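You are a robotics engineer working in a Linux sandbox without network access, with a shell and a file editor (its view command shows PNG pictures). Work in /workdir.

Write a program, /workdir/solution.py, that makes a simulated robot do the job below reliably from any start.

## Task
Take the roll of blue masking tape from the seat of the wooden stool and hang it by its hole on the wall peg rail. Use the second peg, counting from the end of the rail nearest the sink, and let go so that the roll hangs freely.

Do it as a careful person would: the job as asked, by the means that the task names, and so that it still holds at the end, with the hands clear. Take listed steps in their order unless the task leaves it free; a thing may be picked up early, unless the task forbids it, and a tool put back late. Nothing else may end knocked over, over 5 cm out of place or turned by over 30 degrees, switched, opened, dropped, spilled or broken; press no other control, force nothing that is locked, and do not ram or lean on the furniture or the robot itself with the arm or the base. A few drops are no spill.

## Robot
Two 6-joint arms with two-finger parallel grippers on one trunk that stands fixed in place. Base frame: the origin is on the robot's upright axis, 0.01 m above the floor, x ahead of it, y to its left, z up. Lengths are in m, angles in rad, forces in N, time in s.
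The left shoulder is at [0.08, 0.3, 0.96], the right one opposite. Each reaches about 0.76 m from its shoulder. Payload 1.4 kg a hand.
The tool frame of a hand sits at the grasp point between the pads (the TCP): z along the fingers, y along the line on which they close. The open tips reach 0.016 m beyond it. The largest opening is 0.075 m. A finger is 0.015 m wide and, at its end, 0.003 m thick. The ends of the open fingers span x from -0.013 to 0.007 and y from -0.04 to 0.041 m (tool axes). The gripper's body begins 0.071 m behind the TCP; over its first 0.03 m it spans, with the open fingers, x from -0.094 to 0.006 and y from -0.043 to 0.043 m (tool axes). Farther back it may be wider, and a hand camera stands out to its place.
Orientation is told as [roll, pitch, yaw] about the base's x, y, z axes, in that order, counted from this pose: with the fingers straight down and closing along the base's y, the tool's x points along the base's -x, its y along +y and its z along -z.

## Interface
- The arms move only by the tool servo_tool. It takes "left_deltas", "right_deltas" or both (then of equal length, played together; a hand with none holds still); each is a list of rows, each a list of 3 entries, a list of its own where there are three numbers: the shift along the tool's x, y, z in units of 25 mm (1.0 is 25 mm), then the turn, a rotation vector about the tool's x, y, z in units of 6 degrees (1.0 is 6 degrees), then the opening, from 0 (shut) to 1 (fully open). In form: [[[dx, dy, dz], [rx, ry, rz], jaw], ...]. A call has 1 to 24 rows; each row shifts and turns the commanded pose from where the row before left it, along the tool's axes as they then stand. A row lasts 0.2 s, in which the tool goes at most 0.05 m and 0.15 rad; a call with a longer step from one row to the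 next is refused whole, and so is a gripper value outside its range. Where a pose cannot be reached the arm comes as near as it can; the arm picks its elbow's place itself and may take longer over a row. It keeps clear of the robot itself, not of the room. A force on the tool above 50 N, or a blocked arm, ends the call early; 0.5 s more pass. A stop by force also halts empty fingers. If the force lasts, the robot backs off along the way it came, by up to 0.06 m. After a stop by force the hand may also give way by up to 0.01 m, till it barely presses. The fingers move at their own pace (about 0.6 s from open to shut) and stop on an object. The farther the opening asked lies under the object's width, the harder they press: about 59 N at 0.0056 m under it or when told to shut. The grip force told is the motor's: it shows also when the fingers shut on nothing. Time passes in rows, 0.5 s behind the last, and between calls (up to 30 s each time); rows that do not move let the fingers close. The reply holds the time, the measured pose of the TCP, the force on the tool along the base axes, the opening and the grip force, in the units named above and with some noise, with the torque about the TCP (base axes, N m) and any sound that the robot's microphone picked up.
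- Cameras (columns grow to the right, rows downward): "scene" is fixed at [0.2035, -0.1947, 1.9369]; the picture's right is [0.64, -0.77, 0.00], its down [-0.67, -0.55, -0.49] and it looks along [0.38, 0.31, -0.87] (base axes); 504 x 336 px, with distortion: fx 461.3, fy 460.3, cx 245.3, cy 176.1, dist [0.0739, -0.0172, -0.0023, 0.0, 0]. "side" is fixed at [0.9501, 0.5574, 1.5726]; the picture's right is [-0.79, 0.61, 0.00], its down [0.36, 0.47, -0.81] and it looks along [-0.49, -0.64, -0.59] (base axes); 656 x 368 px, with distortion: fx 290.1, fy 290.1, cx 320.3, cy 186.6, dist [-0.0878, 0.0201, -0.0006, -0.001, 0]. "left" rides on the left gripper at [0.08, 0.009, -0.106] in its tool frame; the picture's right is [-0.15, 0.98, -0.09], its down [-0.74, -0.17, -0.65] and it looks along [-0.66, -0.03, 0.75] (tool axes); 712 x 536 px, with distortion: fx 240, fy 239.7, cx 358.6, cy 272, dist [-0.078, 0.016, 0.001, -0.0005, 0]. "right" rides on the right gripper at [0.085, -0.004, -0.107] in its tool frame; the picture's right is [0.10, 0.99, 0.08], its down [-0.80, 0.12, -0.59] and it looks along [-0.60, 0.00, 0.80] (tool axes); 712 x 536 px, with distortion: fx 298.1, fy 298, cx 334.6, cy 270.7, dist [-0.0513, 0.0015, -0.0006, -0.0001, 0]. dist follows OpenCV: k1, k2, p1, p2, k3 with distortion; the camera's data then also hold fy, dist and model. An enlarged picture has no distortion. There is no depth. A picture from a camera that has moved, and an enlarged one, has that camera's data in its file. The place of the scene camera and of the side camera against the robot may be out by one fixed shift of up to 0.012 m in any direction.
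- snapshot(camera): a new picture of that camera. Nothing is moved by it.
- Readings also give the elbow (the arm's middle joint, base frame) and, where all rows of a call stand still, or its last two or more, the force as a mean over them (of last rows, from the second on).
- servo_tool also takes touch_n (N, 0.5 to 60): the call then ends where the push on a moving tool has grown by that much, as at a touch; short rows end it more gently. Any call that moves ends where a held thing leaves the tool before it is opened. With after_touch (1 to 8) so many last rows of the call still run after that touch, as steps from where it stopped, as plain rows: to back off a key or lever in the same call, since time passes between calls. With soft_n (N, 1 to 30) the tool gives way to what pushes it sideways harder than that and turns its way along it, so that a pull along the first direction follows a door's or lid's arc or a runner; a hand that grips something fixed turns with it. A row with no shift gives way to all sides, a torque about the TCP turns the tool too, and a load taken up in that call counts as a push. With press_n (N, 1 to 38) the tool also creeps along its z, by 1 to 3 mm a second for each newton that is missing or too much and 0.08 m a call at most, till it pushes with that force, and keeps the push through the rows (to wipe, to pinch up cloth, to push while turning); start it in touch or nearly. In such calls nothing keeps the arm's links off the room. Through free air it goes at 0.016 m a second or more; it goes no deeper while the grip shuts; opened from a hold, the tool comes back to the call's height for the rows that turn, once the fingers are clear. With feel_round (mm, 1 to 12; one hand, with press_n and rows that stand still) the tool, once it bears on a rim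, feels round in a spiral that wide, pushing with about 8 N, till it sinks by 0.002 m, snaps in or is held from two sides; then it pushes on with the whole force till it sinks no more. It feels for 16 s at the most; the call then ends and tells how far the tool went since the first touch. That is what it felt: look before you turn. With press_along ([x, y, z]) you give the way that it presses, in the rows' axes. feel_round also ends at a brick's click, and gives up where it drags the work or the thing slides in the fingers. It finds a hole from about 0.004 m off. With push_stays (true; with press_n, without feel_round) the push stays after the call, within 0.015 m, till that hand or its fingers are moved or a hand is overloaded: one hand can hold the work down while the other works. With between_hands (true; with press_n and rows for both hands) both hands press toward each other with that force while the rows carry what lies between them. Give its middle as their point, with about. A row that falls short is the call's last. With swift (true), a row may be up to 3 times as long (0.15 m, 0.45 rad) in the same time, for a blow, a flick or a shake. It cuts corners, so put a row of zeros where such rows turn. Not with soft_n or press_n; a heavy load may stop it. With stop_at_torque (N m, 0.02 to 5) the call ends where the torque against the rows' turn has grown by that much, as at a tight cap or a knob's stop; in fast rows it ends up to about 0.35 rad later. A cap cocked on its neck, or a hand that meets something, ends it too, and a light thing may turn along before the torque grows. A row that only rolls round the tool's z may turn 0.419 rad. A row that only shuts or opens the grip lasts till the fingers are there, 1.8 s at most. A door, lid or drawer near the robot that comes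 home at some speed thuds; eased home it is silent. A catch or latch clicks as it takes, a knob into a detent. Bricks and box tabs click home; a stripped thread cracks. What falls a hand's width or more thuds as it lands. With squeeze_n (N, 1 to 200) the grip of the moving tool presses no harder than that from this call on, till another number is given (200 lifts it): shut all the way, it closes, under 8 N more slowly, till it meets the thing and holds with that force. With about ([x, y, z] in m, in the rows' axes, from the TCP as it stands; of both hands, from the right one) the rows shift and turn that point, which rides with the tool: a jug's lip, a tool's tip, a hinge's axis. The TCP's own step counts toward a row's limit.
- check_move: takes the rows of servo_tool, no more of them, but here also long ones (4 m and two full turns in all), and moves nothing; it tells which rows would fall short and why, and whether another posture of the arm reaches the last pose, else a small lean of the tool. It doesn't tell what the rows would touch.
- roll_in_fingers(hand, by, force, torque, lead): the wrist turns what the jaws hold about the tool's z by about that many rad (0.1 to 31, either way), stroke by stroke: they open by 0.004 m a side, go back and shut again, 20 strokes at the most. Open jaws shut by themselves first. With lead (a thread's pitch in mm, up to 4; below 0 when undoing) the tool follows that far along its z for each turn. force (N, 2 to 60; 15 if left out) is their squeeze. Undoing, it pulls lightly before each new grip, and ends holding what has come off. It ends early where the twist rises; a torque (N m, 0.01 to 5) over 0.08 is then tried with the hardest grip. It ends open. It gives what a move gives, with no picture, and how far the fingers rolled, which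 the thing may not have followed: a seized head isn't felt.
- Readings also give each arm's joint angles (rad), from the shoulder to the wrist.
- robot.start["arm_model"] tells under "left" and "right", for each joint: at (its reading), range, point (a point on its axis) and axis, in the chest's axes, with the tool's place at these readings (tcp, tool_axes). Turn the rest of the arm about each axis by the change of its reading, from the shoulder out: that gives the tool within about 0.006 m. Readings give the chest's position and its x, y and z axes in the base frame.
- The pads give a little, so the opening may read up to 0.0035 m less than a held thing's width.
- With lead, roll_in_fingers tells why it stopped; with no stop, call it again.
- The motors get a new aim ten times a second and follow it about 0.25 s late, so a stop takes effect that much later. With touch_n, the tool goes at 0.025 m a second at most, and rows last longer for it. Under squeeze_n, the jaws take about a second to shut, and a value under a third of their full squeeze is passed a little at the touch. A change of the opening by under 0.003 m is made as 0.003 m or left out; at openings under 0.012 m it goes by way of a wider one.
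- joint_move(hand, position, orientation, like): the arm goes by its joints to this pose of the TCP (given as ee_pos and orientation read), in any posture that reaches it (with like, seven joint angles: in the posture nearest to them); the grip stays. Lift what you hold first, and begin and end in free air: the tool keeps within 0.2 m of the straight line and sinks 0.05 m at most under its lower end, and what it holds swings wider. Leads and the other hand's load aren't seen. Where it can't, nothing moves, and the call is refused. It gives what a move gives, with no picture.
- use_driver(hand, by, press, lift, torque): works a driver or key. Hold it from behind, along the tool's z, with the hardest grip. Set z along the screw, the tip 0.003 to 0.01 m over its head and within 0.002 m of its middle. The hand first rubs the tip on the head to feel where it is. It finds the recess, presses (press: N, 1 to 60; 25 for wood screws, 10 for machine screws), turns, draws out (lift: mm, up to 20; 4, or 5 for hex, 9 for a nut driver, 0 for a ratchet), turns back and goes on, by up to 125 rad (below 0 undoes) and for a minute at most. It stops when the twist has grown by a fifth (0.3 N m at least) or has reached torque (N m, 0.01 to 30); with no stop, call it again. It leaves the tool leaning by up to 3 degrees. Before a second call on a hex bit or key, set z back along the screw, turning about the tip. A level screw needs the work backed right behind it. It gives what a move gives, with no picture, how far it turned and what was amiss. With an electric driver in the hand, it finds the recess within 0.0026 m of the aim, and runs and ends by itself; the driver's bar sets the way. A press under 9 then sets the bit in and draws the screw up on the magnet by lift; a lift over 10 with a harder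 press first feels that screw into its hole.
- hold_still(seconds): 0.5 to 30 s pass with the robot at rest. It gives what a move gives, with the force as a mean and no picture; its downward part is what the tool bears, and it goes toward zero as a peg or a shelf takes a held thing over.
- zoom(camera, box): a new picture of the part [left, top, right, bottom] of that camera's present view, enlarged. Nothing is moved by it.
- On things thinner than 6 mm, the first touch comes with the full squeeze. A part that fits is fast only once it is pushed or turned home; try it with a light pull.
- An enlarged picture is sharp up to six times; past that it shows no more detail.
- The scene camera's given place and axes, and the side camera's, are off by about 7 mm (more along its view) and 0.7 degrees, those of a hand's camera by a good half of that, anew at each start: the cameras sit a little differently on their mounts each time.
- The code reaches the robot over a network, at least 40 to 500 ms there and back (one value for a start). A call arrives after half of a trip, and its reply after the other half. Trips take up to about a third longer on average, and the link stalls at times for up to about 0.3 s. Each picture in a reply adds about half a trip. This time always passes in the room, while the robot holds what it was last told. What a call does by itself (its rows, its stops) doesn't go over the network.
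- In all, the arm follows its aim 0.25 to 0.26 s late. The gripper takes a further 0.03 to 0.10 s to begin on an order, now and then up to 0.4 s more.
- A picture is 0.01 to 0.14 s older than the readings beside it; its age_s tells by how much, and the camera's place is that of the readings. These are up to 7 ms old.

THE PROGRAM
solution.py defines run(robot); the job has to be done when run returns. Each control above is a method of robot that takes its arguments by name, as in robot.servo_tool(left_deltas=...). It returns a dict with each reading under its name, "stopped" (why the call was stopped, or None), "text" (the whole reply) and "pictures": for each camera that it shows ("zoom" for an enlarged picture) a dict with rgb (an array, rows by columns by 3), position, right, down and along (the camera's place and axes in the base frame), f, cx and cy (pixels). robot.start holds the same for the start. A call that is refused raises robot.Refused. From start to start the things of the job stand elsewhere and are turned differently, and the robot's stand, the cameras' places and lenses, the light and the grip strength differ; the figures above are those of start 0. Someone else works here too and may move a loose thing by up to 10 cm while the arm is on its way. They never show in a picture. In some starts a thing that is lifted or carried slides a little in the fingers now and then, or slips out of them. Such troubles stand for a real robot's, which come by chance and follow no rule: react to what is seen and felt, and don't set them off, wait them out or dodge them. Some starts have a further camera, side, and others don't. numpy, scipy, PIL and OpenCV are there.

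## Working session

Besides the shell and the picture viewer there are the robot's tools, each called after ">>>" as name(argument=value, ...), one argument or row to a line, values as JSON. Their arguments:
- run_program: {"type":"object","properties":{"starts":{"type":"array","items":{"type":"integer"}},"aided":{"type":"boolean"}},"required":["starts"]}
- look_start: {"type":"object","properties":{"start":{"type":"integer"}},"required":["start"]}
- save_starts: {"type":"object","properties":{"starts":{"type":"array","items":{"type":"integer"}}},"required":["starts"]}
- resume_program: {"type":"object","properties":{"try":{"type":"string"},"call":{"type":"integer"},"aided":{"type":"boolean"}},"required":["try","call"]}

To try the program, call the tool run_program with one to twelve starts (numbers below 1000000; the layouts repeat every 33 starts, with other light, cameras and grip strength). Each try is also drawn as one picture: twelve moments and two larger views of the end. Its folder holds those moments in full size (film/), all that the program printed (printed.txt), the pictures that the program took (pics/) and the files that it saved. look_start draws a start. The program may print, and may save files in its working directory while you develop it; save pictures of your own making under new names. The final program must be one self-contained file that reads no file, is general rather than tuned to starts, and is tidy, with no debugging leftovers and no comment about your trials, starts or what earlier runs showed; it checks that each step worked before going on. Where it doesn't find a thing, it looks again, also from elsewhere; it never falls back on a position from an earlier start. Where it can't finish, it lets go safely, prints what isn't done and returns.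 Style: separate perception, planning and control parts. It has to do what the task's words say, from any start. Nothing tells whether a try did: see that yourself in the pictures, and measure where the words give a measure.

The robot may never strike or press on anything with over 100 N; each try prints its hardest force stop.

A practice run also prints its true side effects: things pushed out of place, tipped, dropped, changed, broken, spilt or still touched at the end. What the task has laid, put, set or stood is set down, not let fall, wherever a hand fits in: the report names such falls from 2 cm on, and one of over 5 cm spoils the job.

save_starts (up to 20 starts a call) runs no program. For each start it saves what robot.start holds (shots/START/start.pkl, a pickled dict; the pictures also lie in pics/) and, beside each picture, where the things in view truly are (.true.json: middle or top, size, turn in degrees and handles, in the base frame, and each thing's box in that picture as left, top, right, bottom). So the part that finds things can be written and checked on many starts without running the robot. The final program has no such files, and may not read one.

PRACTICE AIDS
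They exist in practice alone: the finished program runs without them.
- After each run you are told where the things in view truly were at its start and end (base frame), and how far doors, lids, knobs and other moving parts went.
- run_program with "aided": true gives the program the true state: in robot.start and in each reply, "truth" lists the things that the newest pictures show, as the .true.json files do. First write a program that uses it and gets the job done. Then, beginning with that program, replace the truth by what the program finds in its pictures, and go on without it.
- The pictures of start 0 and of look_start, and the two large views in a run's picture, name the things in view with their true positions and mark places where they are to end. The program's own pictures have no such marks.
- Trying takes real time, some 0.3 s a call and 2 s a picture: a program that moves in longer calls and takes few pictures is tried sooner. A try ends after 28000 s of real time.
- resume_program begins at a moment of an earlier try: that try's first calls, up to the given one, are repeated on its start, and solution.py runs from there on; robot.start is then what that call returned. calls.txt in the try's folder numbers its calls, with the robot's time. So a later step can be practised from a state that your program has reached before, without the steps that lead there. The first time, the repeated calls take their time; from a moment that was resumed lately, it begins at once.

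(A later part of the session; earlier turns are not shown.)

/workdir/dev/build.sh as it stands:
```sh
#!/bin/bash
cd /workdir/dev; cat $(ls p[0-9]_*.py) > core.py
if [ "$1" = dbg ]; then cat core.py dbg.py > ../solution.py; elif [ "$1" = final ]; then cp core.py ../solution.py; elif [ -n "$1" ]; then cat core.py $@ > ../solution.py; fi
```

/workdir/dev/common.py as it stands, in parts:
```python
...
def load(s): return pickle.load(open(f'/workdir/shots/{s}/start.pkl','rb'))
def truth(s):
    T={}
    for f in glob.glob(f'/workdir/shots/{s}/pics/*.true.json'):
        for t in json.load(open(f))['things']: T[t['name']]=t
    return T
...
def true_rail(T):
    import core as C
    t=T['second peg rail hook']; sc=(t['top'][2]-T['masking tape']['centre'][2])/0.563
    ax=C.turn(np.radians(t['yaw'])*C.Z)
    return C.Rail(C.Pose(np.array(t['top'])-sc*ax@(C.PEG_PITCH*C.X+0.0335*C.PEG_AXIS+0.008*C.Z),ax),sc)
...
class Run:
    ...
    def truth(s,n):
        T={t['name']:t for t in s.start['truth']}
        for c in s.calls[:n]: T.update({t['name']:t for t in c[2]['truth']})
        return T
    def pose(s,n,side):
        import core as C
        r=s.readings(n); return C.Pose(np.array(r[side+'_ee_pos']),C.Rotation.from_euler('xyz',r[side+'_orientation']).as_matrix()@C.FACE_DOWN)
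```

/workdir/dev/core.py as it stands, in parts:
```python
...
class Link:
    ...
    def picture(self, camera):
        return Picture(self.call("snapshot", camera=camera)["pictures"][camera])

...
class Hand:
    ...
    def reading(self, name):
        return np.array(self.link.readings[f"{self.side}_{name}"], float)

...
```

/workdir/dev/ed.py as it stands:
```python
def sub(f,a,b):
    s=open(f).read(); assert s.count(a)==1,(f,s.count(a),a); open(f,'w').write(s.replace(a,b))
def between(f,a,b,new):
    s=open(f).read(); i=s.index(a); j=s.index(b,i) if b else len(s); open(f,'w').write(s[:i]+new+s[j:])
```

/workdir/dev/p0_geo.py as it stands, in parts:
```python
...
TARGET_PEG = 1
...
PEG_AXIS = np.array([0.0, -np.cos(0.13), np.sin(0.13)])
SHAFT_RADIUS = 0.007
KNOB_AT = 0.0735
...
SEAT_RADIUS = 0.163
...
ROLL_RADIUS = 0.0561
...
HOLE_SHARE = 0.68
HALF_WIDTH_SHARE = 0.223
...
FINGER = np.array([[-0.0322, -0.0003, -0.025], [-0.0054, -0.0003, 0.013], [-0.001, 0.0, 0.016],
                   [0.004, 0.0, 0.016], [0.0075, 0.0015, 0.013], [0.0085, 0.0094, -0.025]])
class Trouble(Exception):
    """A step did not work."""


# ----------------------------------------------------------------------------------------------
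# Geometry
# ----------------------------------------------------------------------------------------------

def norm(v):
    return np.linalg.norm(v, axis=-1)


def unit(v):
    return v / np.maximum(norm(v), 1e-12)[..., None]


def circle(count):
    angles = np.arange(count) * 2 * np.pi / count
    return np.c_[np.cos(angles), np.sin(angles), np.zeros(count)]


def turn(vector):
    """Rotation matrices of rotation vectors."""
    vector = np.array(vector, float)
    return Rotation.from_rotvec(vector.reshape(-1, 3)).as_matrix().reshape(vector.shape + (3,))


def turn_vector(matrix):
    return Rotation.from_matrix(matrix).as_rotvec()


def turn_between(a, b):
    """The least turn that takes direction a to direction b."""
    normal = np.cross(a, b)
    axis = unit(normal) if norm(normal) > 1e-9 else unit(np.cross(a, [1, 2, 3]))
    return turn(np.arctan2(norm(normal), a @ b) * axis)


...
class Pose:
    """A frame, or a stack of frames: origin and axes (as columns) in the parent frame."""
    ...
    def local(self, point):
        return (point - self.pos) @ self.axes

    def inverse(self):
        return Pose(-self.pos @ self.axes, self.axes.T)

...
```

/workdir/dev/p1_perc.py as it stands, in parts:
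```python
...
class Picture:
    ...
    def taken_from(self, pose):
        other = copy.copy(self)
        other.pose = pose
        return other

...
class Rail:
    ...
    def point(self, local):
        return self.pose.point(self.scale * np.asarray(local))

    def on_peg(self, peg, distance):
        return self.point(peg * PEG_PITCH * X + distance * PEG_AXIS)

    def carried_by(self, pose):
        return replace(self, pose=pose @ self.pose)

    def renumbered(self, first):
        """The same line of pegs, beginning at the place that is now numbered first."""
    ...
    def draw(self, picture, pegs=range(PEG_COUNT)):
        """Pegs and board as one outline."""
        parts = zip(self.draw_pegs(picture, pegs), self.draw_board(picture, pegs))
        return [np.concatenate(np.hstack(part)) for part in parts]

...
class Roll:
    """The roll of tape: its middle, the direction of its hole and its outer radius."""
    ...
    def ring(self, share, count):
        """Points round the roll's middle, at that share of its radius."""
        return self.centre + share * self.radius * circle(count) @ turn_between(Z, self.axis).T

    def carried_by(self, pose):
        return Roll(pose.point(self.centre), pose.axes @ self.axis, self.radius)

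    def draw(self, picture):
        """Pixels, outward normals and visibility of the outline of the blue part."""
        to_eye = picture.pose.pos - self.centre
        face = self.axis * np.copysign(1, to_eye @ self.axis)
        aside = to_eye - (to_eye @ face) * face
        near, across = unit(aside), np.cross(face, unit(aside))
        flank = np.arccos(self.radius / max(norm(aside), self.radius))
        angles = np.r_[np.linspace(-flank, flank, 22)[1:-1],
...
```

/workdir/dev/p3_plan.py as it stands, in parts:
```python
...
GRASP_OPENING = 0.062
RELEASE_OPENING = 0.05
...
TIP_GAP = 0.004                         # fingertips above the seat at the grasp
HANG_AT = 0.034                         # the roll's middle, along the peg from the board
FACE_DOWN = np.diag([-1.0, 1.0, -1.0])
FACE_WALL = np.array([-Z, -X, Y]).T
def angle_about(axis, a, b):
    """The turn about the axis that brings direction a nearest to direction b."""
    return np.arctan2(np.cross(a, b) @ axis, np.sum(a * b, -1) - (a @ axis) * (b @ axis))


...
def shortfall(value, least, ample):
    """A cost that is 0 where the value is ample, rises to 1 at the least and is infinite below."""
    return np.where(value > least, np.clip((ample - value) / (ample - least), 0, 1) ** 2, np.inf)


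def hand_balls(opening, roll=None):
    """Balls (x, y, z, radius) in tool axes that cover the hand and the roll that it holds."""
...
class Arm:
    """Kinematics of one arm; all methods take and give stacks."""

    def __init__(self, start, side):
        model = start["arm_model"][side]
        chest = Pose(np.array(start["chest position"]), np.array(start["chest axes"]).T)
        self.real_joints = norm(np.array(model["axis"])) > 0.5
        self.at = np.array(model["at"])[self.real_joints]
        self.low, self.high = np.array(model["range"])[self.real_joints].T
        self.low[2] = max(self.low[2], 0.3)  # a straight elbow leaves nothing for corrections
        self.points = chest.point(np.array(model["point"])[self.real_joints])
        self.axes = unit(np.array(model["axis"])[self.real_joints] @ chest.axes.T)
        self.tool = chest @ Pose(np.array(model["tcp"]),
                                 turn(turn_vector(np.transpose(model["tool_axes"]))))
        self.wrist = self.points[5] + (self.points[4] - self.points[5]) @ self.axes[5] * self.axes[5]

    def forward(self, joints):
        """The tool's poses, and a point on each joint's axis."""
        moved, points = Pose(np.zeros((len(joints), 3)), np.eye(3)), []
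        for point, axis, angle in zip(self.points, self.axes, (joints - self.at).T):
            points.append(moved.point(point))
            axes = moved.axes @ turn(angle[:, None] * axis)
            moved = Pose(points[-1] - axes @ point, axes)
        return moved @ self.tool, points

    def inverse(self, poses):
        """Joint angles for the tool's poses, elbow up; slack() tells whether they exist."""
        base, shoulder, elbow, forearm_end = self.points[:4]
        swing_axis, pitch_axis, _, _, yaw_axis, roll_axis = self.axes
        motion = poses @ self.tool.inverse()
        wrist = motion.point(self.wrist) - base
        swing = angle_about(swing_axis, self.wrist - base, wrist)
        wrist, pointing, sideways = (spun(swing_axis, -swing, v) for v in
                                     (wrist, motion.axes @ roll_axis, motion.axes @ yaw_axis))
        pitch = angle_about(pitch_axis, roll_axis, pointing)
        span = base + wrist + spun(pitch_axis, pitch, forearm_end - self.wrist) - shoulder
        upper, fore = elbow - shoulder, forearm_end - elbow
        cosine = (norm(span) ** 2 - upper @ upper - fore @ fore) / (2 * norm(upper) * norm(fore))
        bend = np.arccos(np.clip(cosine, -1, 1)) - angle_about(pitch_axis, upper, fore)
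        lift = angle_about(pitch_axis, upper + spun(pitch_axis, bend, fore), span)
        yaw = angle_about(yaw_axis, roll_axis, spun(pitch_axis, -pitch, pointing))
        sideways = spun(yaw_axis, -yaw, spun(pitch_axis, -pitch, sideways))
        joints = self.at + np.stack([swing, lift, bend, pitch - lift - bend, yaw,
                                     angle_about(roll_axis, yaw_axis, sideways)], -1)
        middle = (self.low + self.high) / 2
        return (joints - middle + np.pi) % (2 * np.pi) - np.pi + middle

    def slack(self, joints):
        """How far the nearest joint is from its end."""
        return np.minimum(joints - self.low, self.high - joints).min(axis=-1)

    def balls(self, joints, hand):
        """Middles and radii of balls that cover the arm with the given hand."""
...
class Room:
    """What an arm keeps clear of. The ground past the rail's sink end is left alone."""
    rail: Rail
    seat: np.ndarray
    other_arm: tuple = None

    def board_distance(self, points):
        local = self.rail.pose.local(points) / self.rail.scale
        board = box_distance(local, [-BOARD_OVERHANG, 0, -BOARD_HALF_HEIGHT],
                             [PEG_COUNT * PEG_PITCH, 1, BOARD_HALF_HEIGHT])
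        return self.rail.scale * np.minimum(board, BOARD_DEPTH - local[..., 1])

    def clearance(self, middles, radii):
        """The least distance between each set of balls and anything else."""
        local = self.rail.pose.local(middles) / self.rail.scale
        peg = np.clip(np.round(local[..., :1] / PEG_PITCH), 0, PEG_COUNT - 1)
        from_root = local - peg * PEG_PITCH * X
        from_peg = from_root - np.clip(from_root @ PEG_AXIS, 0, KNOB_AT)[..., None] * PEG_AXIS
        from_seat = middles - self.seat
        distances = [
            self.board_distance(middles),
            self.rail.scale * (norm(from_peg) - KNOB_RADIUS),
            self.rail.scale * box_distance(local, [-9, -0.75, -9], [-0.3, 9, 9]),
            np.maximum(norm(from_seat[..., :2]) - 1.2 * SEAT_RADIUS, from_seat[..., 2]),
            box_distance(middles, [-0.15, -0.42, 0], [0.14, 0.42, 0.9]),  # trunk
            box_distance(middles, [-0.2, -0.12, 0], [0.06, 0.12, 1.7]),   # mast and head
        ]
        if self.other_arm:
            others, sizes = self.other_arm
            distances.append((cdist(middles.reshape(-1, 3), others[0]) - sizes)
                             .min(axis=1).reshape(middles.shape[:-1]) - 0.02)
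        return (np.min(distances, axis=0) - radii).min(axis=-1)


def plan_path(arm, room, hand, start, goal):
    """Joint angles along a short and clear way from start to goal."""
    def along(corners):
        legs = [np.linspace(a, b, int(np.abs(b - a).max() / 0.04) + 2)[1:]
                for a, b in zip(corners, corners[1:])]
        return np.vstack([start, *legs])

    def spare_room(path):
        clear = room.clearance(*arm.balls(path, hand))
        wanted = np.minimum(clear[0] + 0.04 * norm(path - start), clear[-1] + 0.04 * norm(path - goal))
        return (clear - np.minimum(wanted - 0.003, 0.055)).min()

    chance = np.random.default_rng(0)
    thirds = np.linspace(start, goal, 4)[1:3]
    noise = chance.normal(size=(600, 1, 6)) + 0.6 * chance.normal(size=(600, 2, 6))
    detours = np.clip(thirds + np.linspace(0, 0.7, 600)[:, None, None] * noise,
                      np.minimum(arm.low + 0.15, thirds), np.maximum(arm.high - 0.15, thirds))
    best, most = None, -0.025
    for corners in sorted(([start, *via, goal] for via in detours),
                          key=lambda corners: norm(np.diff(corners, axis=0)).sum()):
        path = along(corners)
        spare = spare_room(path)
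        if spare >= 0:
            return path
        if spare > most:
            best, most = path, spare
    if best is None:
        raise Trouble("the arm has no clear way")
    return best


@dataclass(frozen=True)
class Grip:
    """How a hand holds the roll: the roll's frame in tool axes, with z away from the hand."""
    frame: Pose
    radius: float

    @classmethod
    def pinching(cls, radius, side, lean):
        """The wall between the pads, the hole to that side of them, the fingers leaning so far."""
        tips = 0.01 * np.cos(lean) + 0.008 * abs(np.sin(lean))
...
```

```bash
cd /workdir/dev && python - <<'E'
from ed import *
f='p3_plan.py'
between(f,'PINCH = ','FACE_DOWN =','''TIP_GAP = 0.003                       # fingertips above the seat at the grasp
WIDEST_PINCH = 0.04                   # a wider part of the flat finger would wedge in the hole
HOVER = 0.045                         # the hand above its grasp, for the last look
HANG_DEPTHS = (0.034, 0.042, 0.05)    # the roll's middle, along the peg from the board
HEADINGS = np.radians(np.arange(0, 360, 6))
DETOUR_COST = 1.5                     # of first moving the roll to another part of the seat
''')
sub(f,'''    """Kinematics of one arm; all methods take and give stacks."""''','''    """Kinematics of one arm; all methods take and give stacks.

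    error is the shift and turn by which the wrist is seen to lie off its reading.
    """''')
sub(f,'''        self.low[2] = max(self.low[2], 0.3)  # a straight elbow leaves nothing for corrections
''','')
sub(f,'''        self.wrist = self.points[5] + (self.points[4] - self.points[5]) @ self.axes[5] * self.axes[5]
''','''        flange, roll_axis = self.points[5], self.axes[5]
        self.wrist = flange + (self.points[4] - flange) @ roll_axis * roll_axis
        self.upper, self.fore = np.diff(self.points[1:4], axis=0)
        self.straight = self.at[2] - angle_about(self.axes[1], self.upper, self.fore)
        self.low[2] = self.straight
        self.side = side
        self.error = np.zeros(6)

    def displaced(self, poses, error):
        """The tool's poses after the wrist is shifted and turned by the error."""
        wrist = poses.point(self.tool.local(self.wrist))
        twist = turn(error[3:])
        return Pose(wrist + error[:3] + (poses.pos - wrist) @ twist.T, twist @ poses.axes)
''')
sub(f,"        return moved @ self.tool, points","        return self.displaced(moved @ self.tool, self.error), points")
sub(f,"base, shoulder, elbow, forearm_end = self.points[:4]","base, shoulder, _, forearm_end = self.points[:4]")
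sub(f,"motion = poses @ self.tool.inverse()","motion = self.displaced(poses, -self.error) @ self.tool.inverse()")
sub(f,"upper, fore = elbow - shoulder, forearm_end - elbow","upper, fore = self.upper, self.fore")
sub(f,"np.arccos(np.clip(cosine, -1, 1)) - angle_about(pitch_axis, upper, fore)","np.arccos(np.clip(cosine, -1, 1)) + self.straight - self.at[2]")
sub(f,'''        """How far the nearest joint is from its end."""
        return np.minimum(joints - self.low, self.high - joints).min(axis=-1)
''','''        """How far the nearest joint is from its end; a centimetre of spare reach counts as 0.1."""
        length = norm(self.upper) + norm(self.fore)
        spare = length * (1 - np.cos((joints[..., 2] - self.straight) / 2))
        return np.minimum(np.minimum(joints - self.low, self.high - joints).min(-1), 10 * spare)
''')
sub(f,'''    """What an arm keeps clear of. The ground past the rail's sink end is left alone."""
    rail: Rail
    seat: np.ndarray
''','''    """What an arm keeps clear of: also all below the seat and all past the rail's sink end."""
    rail: Rail
    seat_height: float = 0.0
''')
sub(f,"        from_seat = middles - self.seat\n","")
sub(f,"np.maximum(norm(from_seat[..., :2]) - 1.2 * SEAT_RADIUS, from_seat[..., 2]),","middles[..., 2] - self.seat_height,")
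between(f,'def plan_path(',None,'''def plan_path(arm, room, hand, start, goal):
    """Joint angles along a short and clear way from start to goal."""
    def along(corners):
        legs = [np.linspace(a, b, int(np.abs(b - a).max() / 0.04) + 2)[1:]
                for a, b in zip(corners, corners[1:])]
        return np.vstack([start, *legs])

    at_start, at_goal = room.clearance(*arm.balls(np.array([start, goal]), hand))
    if at_goal < 0:
        raise Trouble(f"the {arm.side} arm has no room at its goal")
    chance = np.random.default_rng(0)
    thirds = np.linspace(start, goal, 4)[1:3]
    noise = chance.normal(size=(600, 1, 6)) + 0.6 * chance.normal(size=(600, 2, 6))
    detours = np.clip(thirds + np.linspace(0, 0.7, 600)[:, None, None] * noise,
                      np.minimum(arm.low + 0.2, thirds), np.maximum(arm.high - 0.2, thirds))
    ways = sorted(([start, *via, goal] for via in detours),
                  key=lambda corners: norm(np.diff(corners, axis=0)).sum())
    for ample, allowance in (0.055, 0.003), (0.03, 0.008):
        for path in map(along, ways):
            near_ends = np.minimum(at_start + 0.04 * norm(path - start),
                                   at_goal + 0.04 * norm(path - goal))
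            wanted = np.minimum(near_ends - allowance, ample)
            if np.all(room.clearance(*arm.balls(path, hand)) >= wanted):
                return path
    raise Trouble(f"the {arm.side} arm has no clear way")


def out_of_the_way(arm, room, hand, joints):
    """Joint angles near the present ones that leave ample room to everything."""
    noise = np.random.default_rng(0).normal(size=(1200, 6)) * [1, 0.6, 0.6, 0.5, 0.2, 0.2]
    options = joints + np.linspace(0, 0.9, len(noise))[:, None] * noise
    options = options[arm.slack(options) >= min(arm.slack(joints), 0.15)]
    clear = room.clearance(*arm.balls(options, hand))
    return options[np.argmin(norm(options - joints) + 30 * np.maximum(0.07 - clear, 0))]


@dataclass(frozen=True)
class Grip:
    """How a hand holds the roll: the roll's frame in tool axes, with z away from the hand."""
    frame: Pose
    radius: float

    @classmethod
    def pinching(cls, radius, side, lean):
        """The wall between the pads, the hole to that side of them, the fingers leaning so far."""
        axes = turn(-lean * Y)
        half_width = HALF_WIDTH_SHARE * radius
        along, _, deep = (np.linspace(FINGER[:-1], FINGER[1:], 40).reshape(-1, 3) @ axes).T
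        face = max(deep.max() + TIP_GAP - 2 * half_width,
                   deep[along < along[deep.argmax()] - WIDEST_PINCH].max(initial=-1))
        touching = along[deep > face]
        middle = [(touching.min() + touching.max()) / 2, side * radius * (1 + HOLE_SHARE) / 2,
                  face + half_width]
        return cls(Pose(axes @ middle, axes), radius)

    @property
    def roll(self):
        return Roll(self.frame.pos, self.frame.axes[:, 2], self.radius)

    @property
    def depth(self):
        """How far the fingertips reach past the roll's near face."""
        return self.frame.local(FINGER)[:, 2].max() + self.roll.half_width

    def holding(self, roll):
        """This grip, corrected to where the roll is seen in tool axes."""
        axes = turn_between(self.frame.axes[:, 2], roll.axis) @ self.frame.axes
        return Grip(Pose(roll.centre, axes), roll.radius)

    def tool_on(self, roll, heading):
        """The tool's pose when it has this grip on the lying roll, from that heading."""
        axes = turn_between(-Z, roll.axis) @ turn(np.multiply.outer(heading, Z)) @ FACE_DOWN
        return Pose(roll.centre, axes) @ self.frame.inverse()


def lookout_over(grasp):
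    """The pose above a grasp from which the hand's camera sees all of the roll."""
    return Pose(grasp.point([0.015, 0, -0.06]) + HOVER * Z, grasp.axes)


def grasp_costs(arm, rail, grip, roll, headings=HEADINGS):
    """How awkward it is to take or set down the roll with this grip, from each heading."""
    poses = grip.tool_on(roll, headings)
    down, above = arm.inverse(poses), arm.inverse(lookout_over(poses))
    clear = Room(rail).clearance(*arm.balls(down, hand_balls(GRASP_OPENING)))
    slack = np.minimum(arm.slack(down), arm.slack(above))
    return 3 * shortfall(slack, 0.05, 0.45) + 2 * shortfall(clear, 0.01, 0.04)


@dataclass(frozen=True)
class Hanging:
    """A way, or a stack of ways, to hang the roll: the tool's axes and the place on the peg."""
    axes: np.ndarray
    depth: np.ndarray

    def __getitem__(self, index):
        return Hanging(self.axes[index], self.depth[index])

    def route(self, rail, grip):
        """Tool poses with the hole before the knob, round it, past it and down on the shaft."""
        into, upright = self.axes @ grip.roll.axis, rail.pose.axes[:, 2]
        up = unit(upright - (into @ upright)[..., None] * into)
        to_fingers = self.axes @ grip.frame.axes @ unit(grip.frame.local(FINGER[1]) * [1, 1, 0])
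        knob, past, shaft = (rail.on_peg(TARGET_PEG, depth)
                             for depth in (KNOB_AT, self.depth + 0.005, self.depth))
        slant = np.abs(up @ rail.pose.axes @ PEG_AXIS)[..., None]
        play = HOLE_SHARE * grip.radius - SHAFT_RADIUS * rail.scale - slant * grip.roll.half_width
        centres = (knob + 0.009 * to_fingers - 0.05 * into, knob + 0.009 * to_fingers,
                   past + 0.014 * to_fingers, shaft - play * up)
        return [Pose(centre - self.axes @ grip.frame.pos, self.axes) for centre in centres]

    def way_out(self, grip):
        """The shift that draws the opened fingers off the hanging roll."""
        return -0.09 * self.axes @ grip.roll.axis


def plan_hanging(arm, rail, grip):
    """The best way to hang the roll from this grip and its cost, infinite if there is none."""
    tilts = np.radians([(pitch, 0, yaw) for pitch in range(-7, 22, 7) for yaw in range(-21, 22, 7)])
    clock = turn(np.radians(np.arange(0, 360, 8))[:, None] * Z)
    axes = (rail.pose.axes @ turn(tilts)[:, None] @ FACE_WALL @ clock).reshape(-1, 3, 3)
    ways = Hanging(np.tile(axes @ grip.frame.axes.T, (len(HANG_DEPTHS), 1, 1)),
                   rail.scale * np.repeat(HANG_DEPTHS, len(axes))[:, None])
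    slack = np.min([arm.slack(arm.inverse(poses)) for poses in ways.route(rail, grip)], axis=0)
    ways, slack = ways[slack > 0.005], slack[slack > 0.005]
    if not len(slack):
        return None, np.inf

    def clearance(poses, opening):
        return Room(rail).clearance(*arm.balls(arm.inverse(poses), hand_balls(opening)))

    _, knob, past, rest = ways.route(rail, grip)
    wall = (1 - HOLE_SHARE) * grip.radius
    hand_clear = np.min([clearance(knob, wall), clearance(past, wall),
                         clearance(rest, RELEASE_OPENING)], axis=0)
    rim = grip.roll.ring(1.0, 16) + grip.roll.half_width * grip.roll.axis
    roll_clear = Room(rail).board_distance(rest[:, None].point(rim)).min(axis=1)
    askew = 1 + ways.axes @ grip.roll.axis @ rail.pose.axes @ PEG_AXIS
    fingers_high = 1 + ways.axes[:, 2] @ unit(FINGER[1] - grip.frame.pos)
    costs = (4 * shortfall(slack, 0, 0.35) + 2 * shortfall(hand_clear, 0, 0.02)
             + 2 * shortfall(roll_clear, 0, 0.016) + 12 * askew + fingers_high
             + 4 * shortfall(KNOB_AT - ways.depth[:, 0] / rail.scale, 0.01, 0.04))
    return ways[costs.argmin()], costs.min()


@dataclass(frozen=True)
class Pick:
    """A plan to take the roll: to hang it or, with a spot, to set it down there for another try."""
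    arm: Arm
    grip: Grip
    cost: float
    spot: np.ndarray = None
    heading: float = None


def rate_grips(arms, rail, radius):
    """The grips with which the roll can be hung, each with the cost of that."""
    picks = []
    for arm, side, lean in itertools.product(arms, (1, -1), np.radians(np.arange(-32, 33, 8))):
        grip = Grip.pinching(radius, side, lean)
        awkward = lean ** 2 + 12 * max(lean - 0.2, 0) ** 2
        picks.append(Pick(arm, grip, plan_hanging(arm, rail, grip)[1] + awkward))
    return [pick for pick in picks if np.isfinite(pick.cost)]


def cheapest_pick(picks, rail, roll):
    """The best of these picks for the roll as it lies, with its heading and whole cost."""
    def aimed(pick):
        costs = grasp_costs(pick.arm, rail, pick.grip, roll)
        return replace(pick, heading=HEADINGS[costs.argmin()], cost=pick.cost + costs.min())

    return min(map(aimed, picks), key=lambda pick: pick.cost)


def plan_pick(picks, arms, rail, roll, seat):
    """The best of the picks, or one that first brings the roll into easier reach on the seat."""
    if not picks:
        raise Trouble("the peg is out of reach")
    best = cheapest_pick(picks, rail, roll)
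    if best.cost > DETOUR_COST:
        detours = []
        for spot in seat + 0.5 * SEAT_RADIUS * rail.scale * circle(12):
            moved = roll.lying_at(spot)
            onward = DETOUR_COST + cheapest_pick(picks, rail, moved).cost
            for arm, side, lean in itertools.product(arms, (1, -1), (0.0, 0.25, 0.5)):
                grip = Grip.pinching(roll.radius, side, lean)
                cost = onward + 4 * lean ** 2 + grasp_costs(arm, rail, grip, moved).min()
                detours.append(Pick(arm, grip, cost, spot))
        best = cheapest_pick(picks + detours, rail, roll)
    if np.isinf(best.cost):
        raise Trouble("the roll is out of reach")
    return best


def plan_viewpoint(arm, room, grip, picture, camera, wanted, seed):
    """Joint angles in front of the peg from which the hand's camera sees the rail well.

    The picture tells what the hand and the roll hide, camera is its pose in tool axes, and
    wanted weighs the places on the rail, beginning with the one before the first peg.
    """
    rail = room.rail
    hanging, cost = plan_hanging(arm, rail, grip)
    if np.isinf(cost):
        raise PoorGrip("the peg is out of reach with this grip")
    front = hanging.route(rail, grip)[0]
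    steps = np.random.default_rng(seed).uniform([-0.12, -0.14, -0.06, -0.2, -0.5, -0.6],
                                                [0.08, -0.04, 0.04, 0.2, 0.5, 0.6], (500, 6))
    poses = Pose(front.pos + steps[:, :3] @ rail.pose.axes.T,
                 turn(steps[:, 3:] @ rail.pose.axes.T) @ front.axes)
    joints = arm.inverse(poses)
    clear = room.clearance(*arm.balls(joints, hand_balls(0.02, grip.roll)))
    costs = (0.5 * shortfall(arm.slack(joints), 0.03, 0.25) + shortfall(clear, 0.035, 0.065)
             + norm(steps * [2, 1, 2, 0.4, 0.4, 0.4]))
    for k in np.flatnonzero(np.isfinite(costs)):
        visible = rail.draw(picture.taken_from(poses[k] @ camera), range(-1, len(wanted) - 1))[2]
        costs[k] -= visible.reshape(len(wanted), -1).mean(axis=1) @ wanted
    if np.isinf(costs.min()):
        raise PoorGrip("the hand has no place from which to look at the rail")
    return joints[costs.argmin()]


''')
sub('p0_geo.py','''    """A step did not work."""
''','''    """A step did not work."""


class PoorGrip(Trouble):
    """The roll has to be set down and taken anew."""
''')
sub('p1_perc.py','''    def carried_by(self, pose):
        return replace(self, pose=pose @ self.pose)

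''','')
sub('p1_perc.py','''        return Roll(pose.point(self.centre), pose.axes @ self.axis, self.radius)
''','''        return Roll(pose.point(self.centre), pose.axes @ self.axis, self.radius)

    def lying_at(self, spot):
        """This roll at the same height, over or under another point."""
        return replace(self, centre=np.r_[spot[:2], self.centre[2]])

    def distance_to(self, other):
        return norm(other.centre - self.centre)
''')
E
./build.sh; cat > t_plan.py <<'E'
from common import *; from core import *; import time,sys
from multiprocessing import Pool
def desc(p,tr):
    g=p.grip; o=f"{p.arm.side[0]} c={p.cost:.1f} lean={-np.degrees(turn_vector(g.frame.axes)[1]):.0f} s={np.sign(g.frame.pos[1]):.0f}"
    if p.spot is None:
        H,c=plan_hanging(p.arm,tr,g); R=H.route(tr,g); q=p.arm.inverse(R[2])
        o+=f" h={c:.1f} d={H.depth[0]/tr.scale:.3f} into={np.round(tr.pose.axes.T@H.axes@g.roll.axis,2)[[0,2]]} y={H.axes[2,1]:.2f} sl={p.arm.slack(q):.2f} cl={Room(tr).clearance(*p.arm.balls(q[None],hand_balls(.018)))[0]:.3f}"
    return o
def one(s):
    d=load(s); T=truth(s); tr=true_rail(T); roll=Roll(np.array(T['masking tape']['centre']),-Z,ROLL_RADIUS*tr.scale)
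    seat=tr.point([0.057,-0.233,0]); seat[2]=roll.centre[2]-roll.half_width; t=time.time()
    arms=[Arm(d,x) for x in ('left','right')]; picks=rate_grips(arms,tr,roll.radius); p=plan_pick(picks,arms,tr,roll,seat)
    out=f'{s} {time.time()-t:.0f}s '+desc(p,tr)
    if p.spot is not None: out+=' -> '+desc(plan_pick(picks,arms,tr,roll.lying_at(p.spot),seat),tr)
    out+=' |'
    for c in circle(6):
        try: p=plan_pick(picks,arms,tr,roll.lying_at(seat+0.11*c),seat); out+=f' {p.cost:.1f}'+'*'*(p.spot is not None)
        except Trouble: out+=' X'
    return out
if __name__=='__main__':
    for l in range(-32,33,8): g=Grip.pinching(.056,1,np.radians(l)); print(l,g.frame.pos,g.depth)
    for o in Pool(2).map(one,range(33)): print(o)
E
OMP_NUM_THREADS=1 python t_plan.py
```

```text
-32 [0.0038 0.047  0.0049] 0.021976000000000002
-24 [0.0018 0.047  0.0066] 0.021976
-16 [-0.0002  0.047   0.0073] 0.021976000000000002
-8 [-0.0025  0.047   0.0073] 0.021976000000000002
0 [-0.0052  0.047   0.0065] 0.021976000000000002
8 [-0.007   0.047   0.0056] 0.021976000000000002
16 [-0.0093  0.047   0.0037] 0.021976
24 [-0.0121  0.047   0.001 ] 0.021712079812716625
32 [-0.014   0.047   0.0049] 0.01500141552378722
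0 4s l c=0.2 lean=8 s=1 h=0.1 d=0.034 into=[-0.  0.] y=0.99 sl=0.39 cl=0.018 | 3.4 0.4 0.2 0.2 0.2 1.6
1 3s r c=2.4 lean=-32 s=-1 h=1.3 d=0.042 into=[-0.24  0.12] y=-0.98 sl=0.28 cl=0.022 | X 5.5* 1.9 1.0 1.0 1.7
2 3s l c=0.1 lean=8 s=1 h=0.1 d=0.034 into=[ 0.   -0.12] y=0.99 sl=0.35 cl=0.015 | 0.4 0.1 0.1 0.1 0.1 0.2
3 3s l c=0.1 lean=-0 s=1 h=0.1 d=0.034 into=[0. 0.] y=0.99 sl=0.38 cl=0.019 | 0.4 0.1 0.1 0.1 0.1 0.3
4 4s l c=0.2 lean=-0 s=-1 h=0.2 d=0.034 into=[-0.  0.] y=-0.99 sl=0.38 cl=0.018 | 0.5 0.2 0.2 0.2 0.2 0.4
5 3s l c=0.7 lean=8 s=1 h=0.4 d=0.034 into=[0. 0.] y=0.99 sl=0.27 cl=0.017 | X 1.2 0.4 0.4 0.8 X
6 4s l c=0.4 lean=-16 s=-1 h=0.2 d=0.034 into=[-0. -0.] y=-0.99 sl=0.39 cl=0.017 | 0.8 0.2 0.2 0.2 0.2 0.7
7 2s l c=0.2 lean=-8 s=1 h=0.1 d=0.034 into=[-0. -0.] y=0.99 sl=0.38 cl=0.020 | 0.2 0.2 0.1 0.1 0.1 0.1
8 4s l c=0.7 lean=-24 s=-1 h=0.4 d=0.034 into=[-0.  0.] y=-0.99 sl=0.39 cl=0.015 | 1.0 0.2 0.2 0.2 0.2 0.8
9 3s l c=0.2 lean=8 s=1 h=0.1 d=0.034 into=[-0.  0.] y=0.99 sl=0.39 cl=0.018 | 2.0 0.2 0.2 0.2 0.2 0.7
10 4s l c=0.2 lean=8 s=-1 h=0.2 d=0.034 into=[-0.  0.] y=-0.99 sl=0.33 cl=0.018 | 1.3 0.2 0.2 0.2 0.2 0.6
11 4s l c=0.2 lean=8 s=1 h=0.2 d=0.034 into=[0. 0.] y=0.99 sl=0.39 cl=0.017 | 0.9 0.2 0.2 0.2 0.2 0.7
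12 2s l c=3.3 lean=14 s=-1 -> r c=1.4 lean=16 s=1 h=0.7 d=0.034 into=[-0.12  0.12] y=0.99 sl=0.32 cl=0.023 | X 4.5* 3.3* 1.3 1.1 2.2
13 3s l c=0.2 lean=8 s=1 h=0.1 d=0.034 into=[-0.  0.] y=0.99 sl=0.39 cl=0.018 | 2.5 0.4 0.2 0.2 0.2 0.8
14 5s l c=0.2 lean=8 s=1 h=0.2 d=0.034 into=[-0.  0.] y=0.99 sl=0.38 cl=0.017 | 0.9 0.2 0.2 0.2 0.2 0.9
15 3s l c=0.5 lean=-24 s=-1 h=0.3 d=0.034 into=[0. 0.] y=-0.99 sl=0.39 cl=0.016 | 4.1 0.5 0.2 0.2 0.2 2.0
16 2s r c=1.1 lean=-32 s=-1 h=0.7 d=0.034 into=[-0.12  0.12] y=-0.98 sl=0.29 cl=0.021 | X 2.7 0.9 0.7 0.7 1.1
17 3s l c=1.7 lean=-24 s=1 h=1.5 d=0.042 into=[-0.12  0.12] y=0.82 sl=0.24 cl=0.023 | 3.3 1.7 1.7 1.7 1.7 1.9
18 4s l c=0.4 lean=8 s=1 h=0.2 d=0.034 into=[-0.  0.] y=0.99 sl=0.39 cl=0.018 | 7.8 0.6 0.2 0.2 0.2 2.6
19 4s l c=0.2 lean=8 s=1 h=0.1 d=0.034 into=[-0.  0.] y=0.99 sl=0.38 cl=0.018 | 0.5 0.2 0.2 0.2 0.2 0.5
20 4s l c=0.2 lean=8 s=1 h=0.2 d=0.034 into=[-0.  0.] y=0.99 sl=0.38 cl=0.017 | 2.6 0.2 0.2 0.2 0.2 0.9
21 4s l c=2.0 lean=-24 s=1 h=1.8 d=0.042 into=[0.   0.12] y=0.82 sl=0.20 cl=0.022 | 2.3 2.0 2.0 1.8 1.2 2.1
22 2s r c=2.9 lean=-16 s=1 h=2.8 d=0.042 into=[-0.12  0.24] y=0.80 sl=0.16 cl=0.027 | X 3.1 2.9 2.9 2.9 3.1
23 2s r c=1.0 lean=-32 s=-1 h=0.5 d=0.034 into=[0.   0.12] y=-0.99 sl=0.32 cl=0.022 | 1.0 0.8 0.6 0.4 0.5 0.7
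24 1s r c=0.9 lean=-32 s=-1 h=0.6 d=0.034 into=[-0.12  0.12] y=-0.98 sl=0.38 cl=0.022 | X 2.2 0.7 0.4 0.8 2.6
25 3s l c=2.9 lean=-24 s=1 h=2.8 d=0.042 into=[-0.12  0.12] y=0.82 sl=0.13 cl=0.023 | 5.1 2.9 2.9 2.9 2.9 3.4
26 1s r c=1.4 lean=16 s=1 h=0.6 d=0.034 into=[-0.    0.12] y=0.99 sl=0.28 cl=0.022 | X 5.3* 3.1* 1.0 1.0 3.3
27 3s r c=1.9 lean=-32 s=-1 h=1.6 d=0.042 into=[-0.24  0.12] y=-0.98 sl=0.23 cl=0.022 | X 5.0* 2.5 1.3 1.2 2.0
28 3s l c=1.5 lean=-24 s=1 h=1.3 d=0.042 into=[-0.    0.12] y=0.82 sl=0.25 cl=0.022 | 1.6 1.5 1.5 1.5 1.5 1.5
29 4s l c=0.3 lean=8 s=-1 h=0.2 d=0.034 into=[-0.  0.] y=-0.99 sl=0.38 cl=0.018 | 0.7 0.2 0.2 0.2 0.2 0.6
30 3s l c=0.6 lean=-0 s=1 h=0.6 d=0.034 into=[0. 0.] y=0.99 sl=0.25 cl=0.016 | X 1.2 0.6 0.4 0.4 1.8
31 2s r c=0.1 lean=8 s=1 h=0.1 d=0.034 into=[-0.12 -0.12] y=0.98 sl=0.53 cl=0.019 | 0.1 0.1 0.1 0.1 0.2 0.2
32 2s l c=0.5 lean=-0 s=1 h=0.5 d=0.034 into=[-0.    0.12] y=0.99 sl=0.29 cl=0.024 | 0.8 0.6 0.5 0.5 0.6 0.8
```

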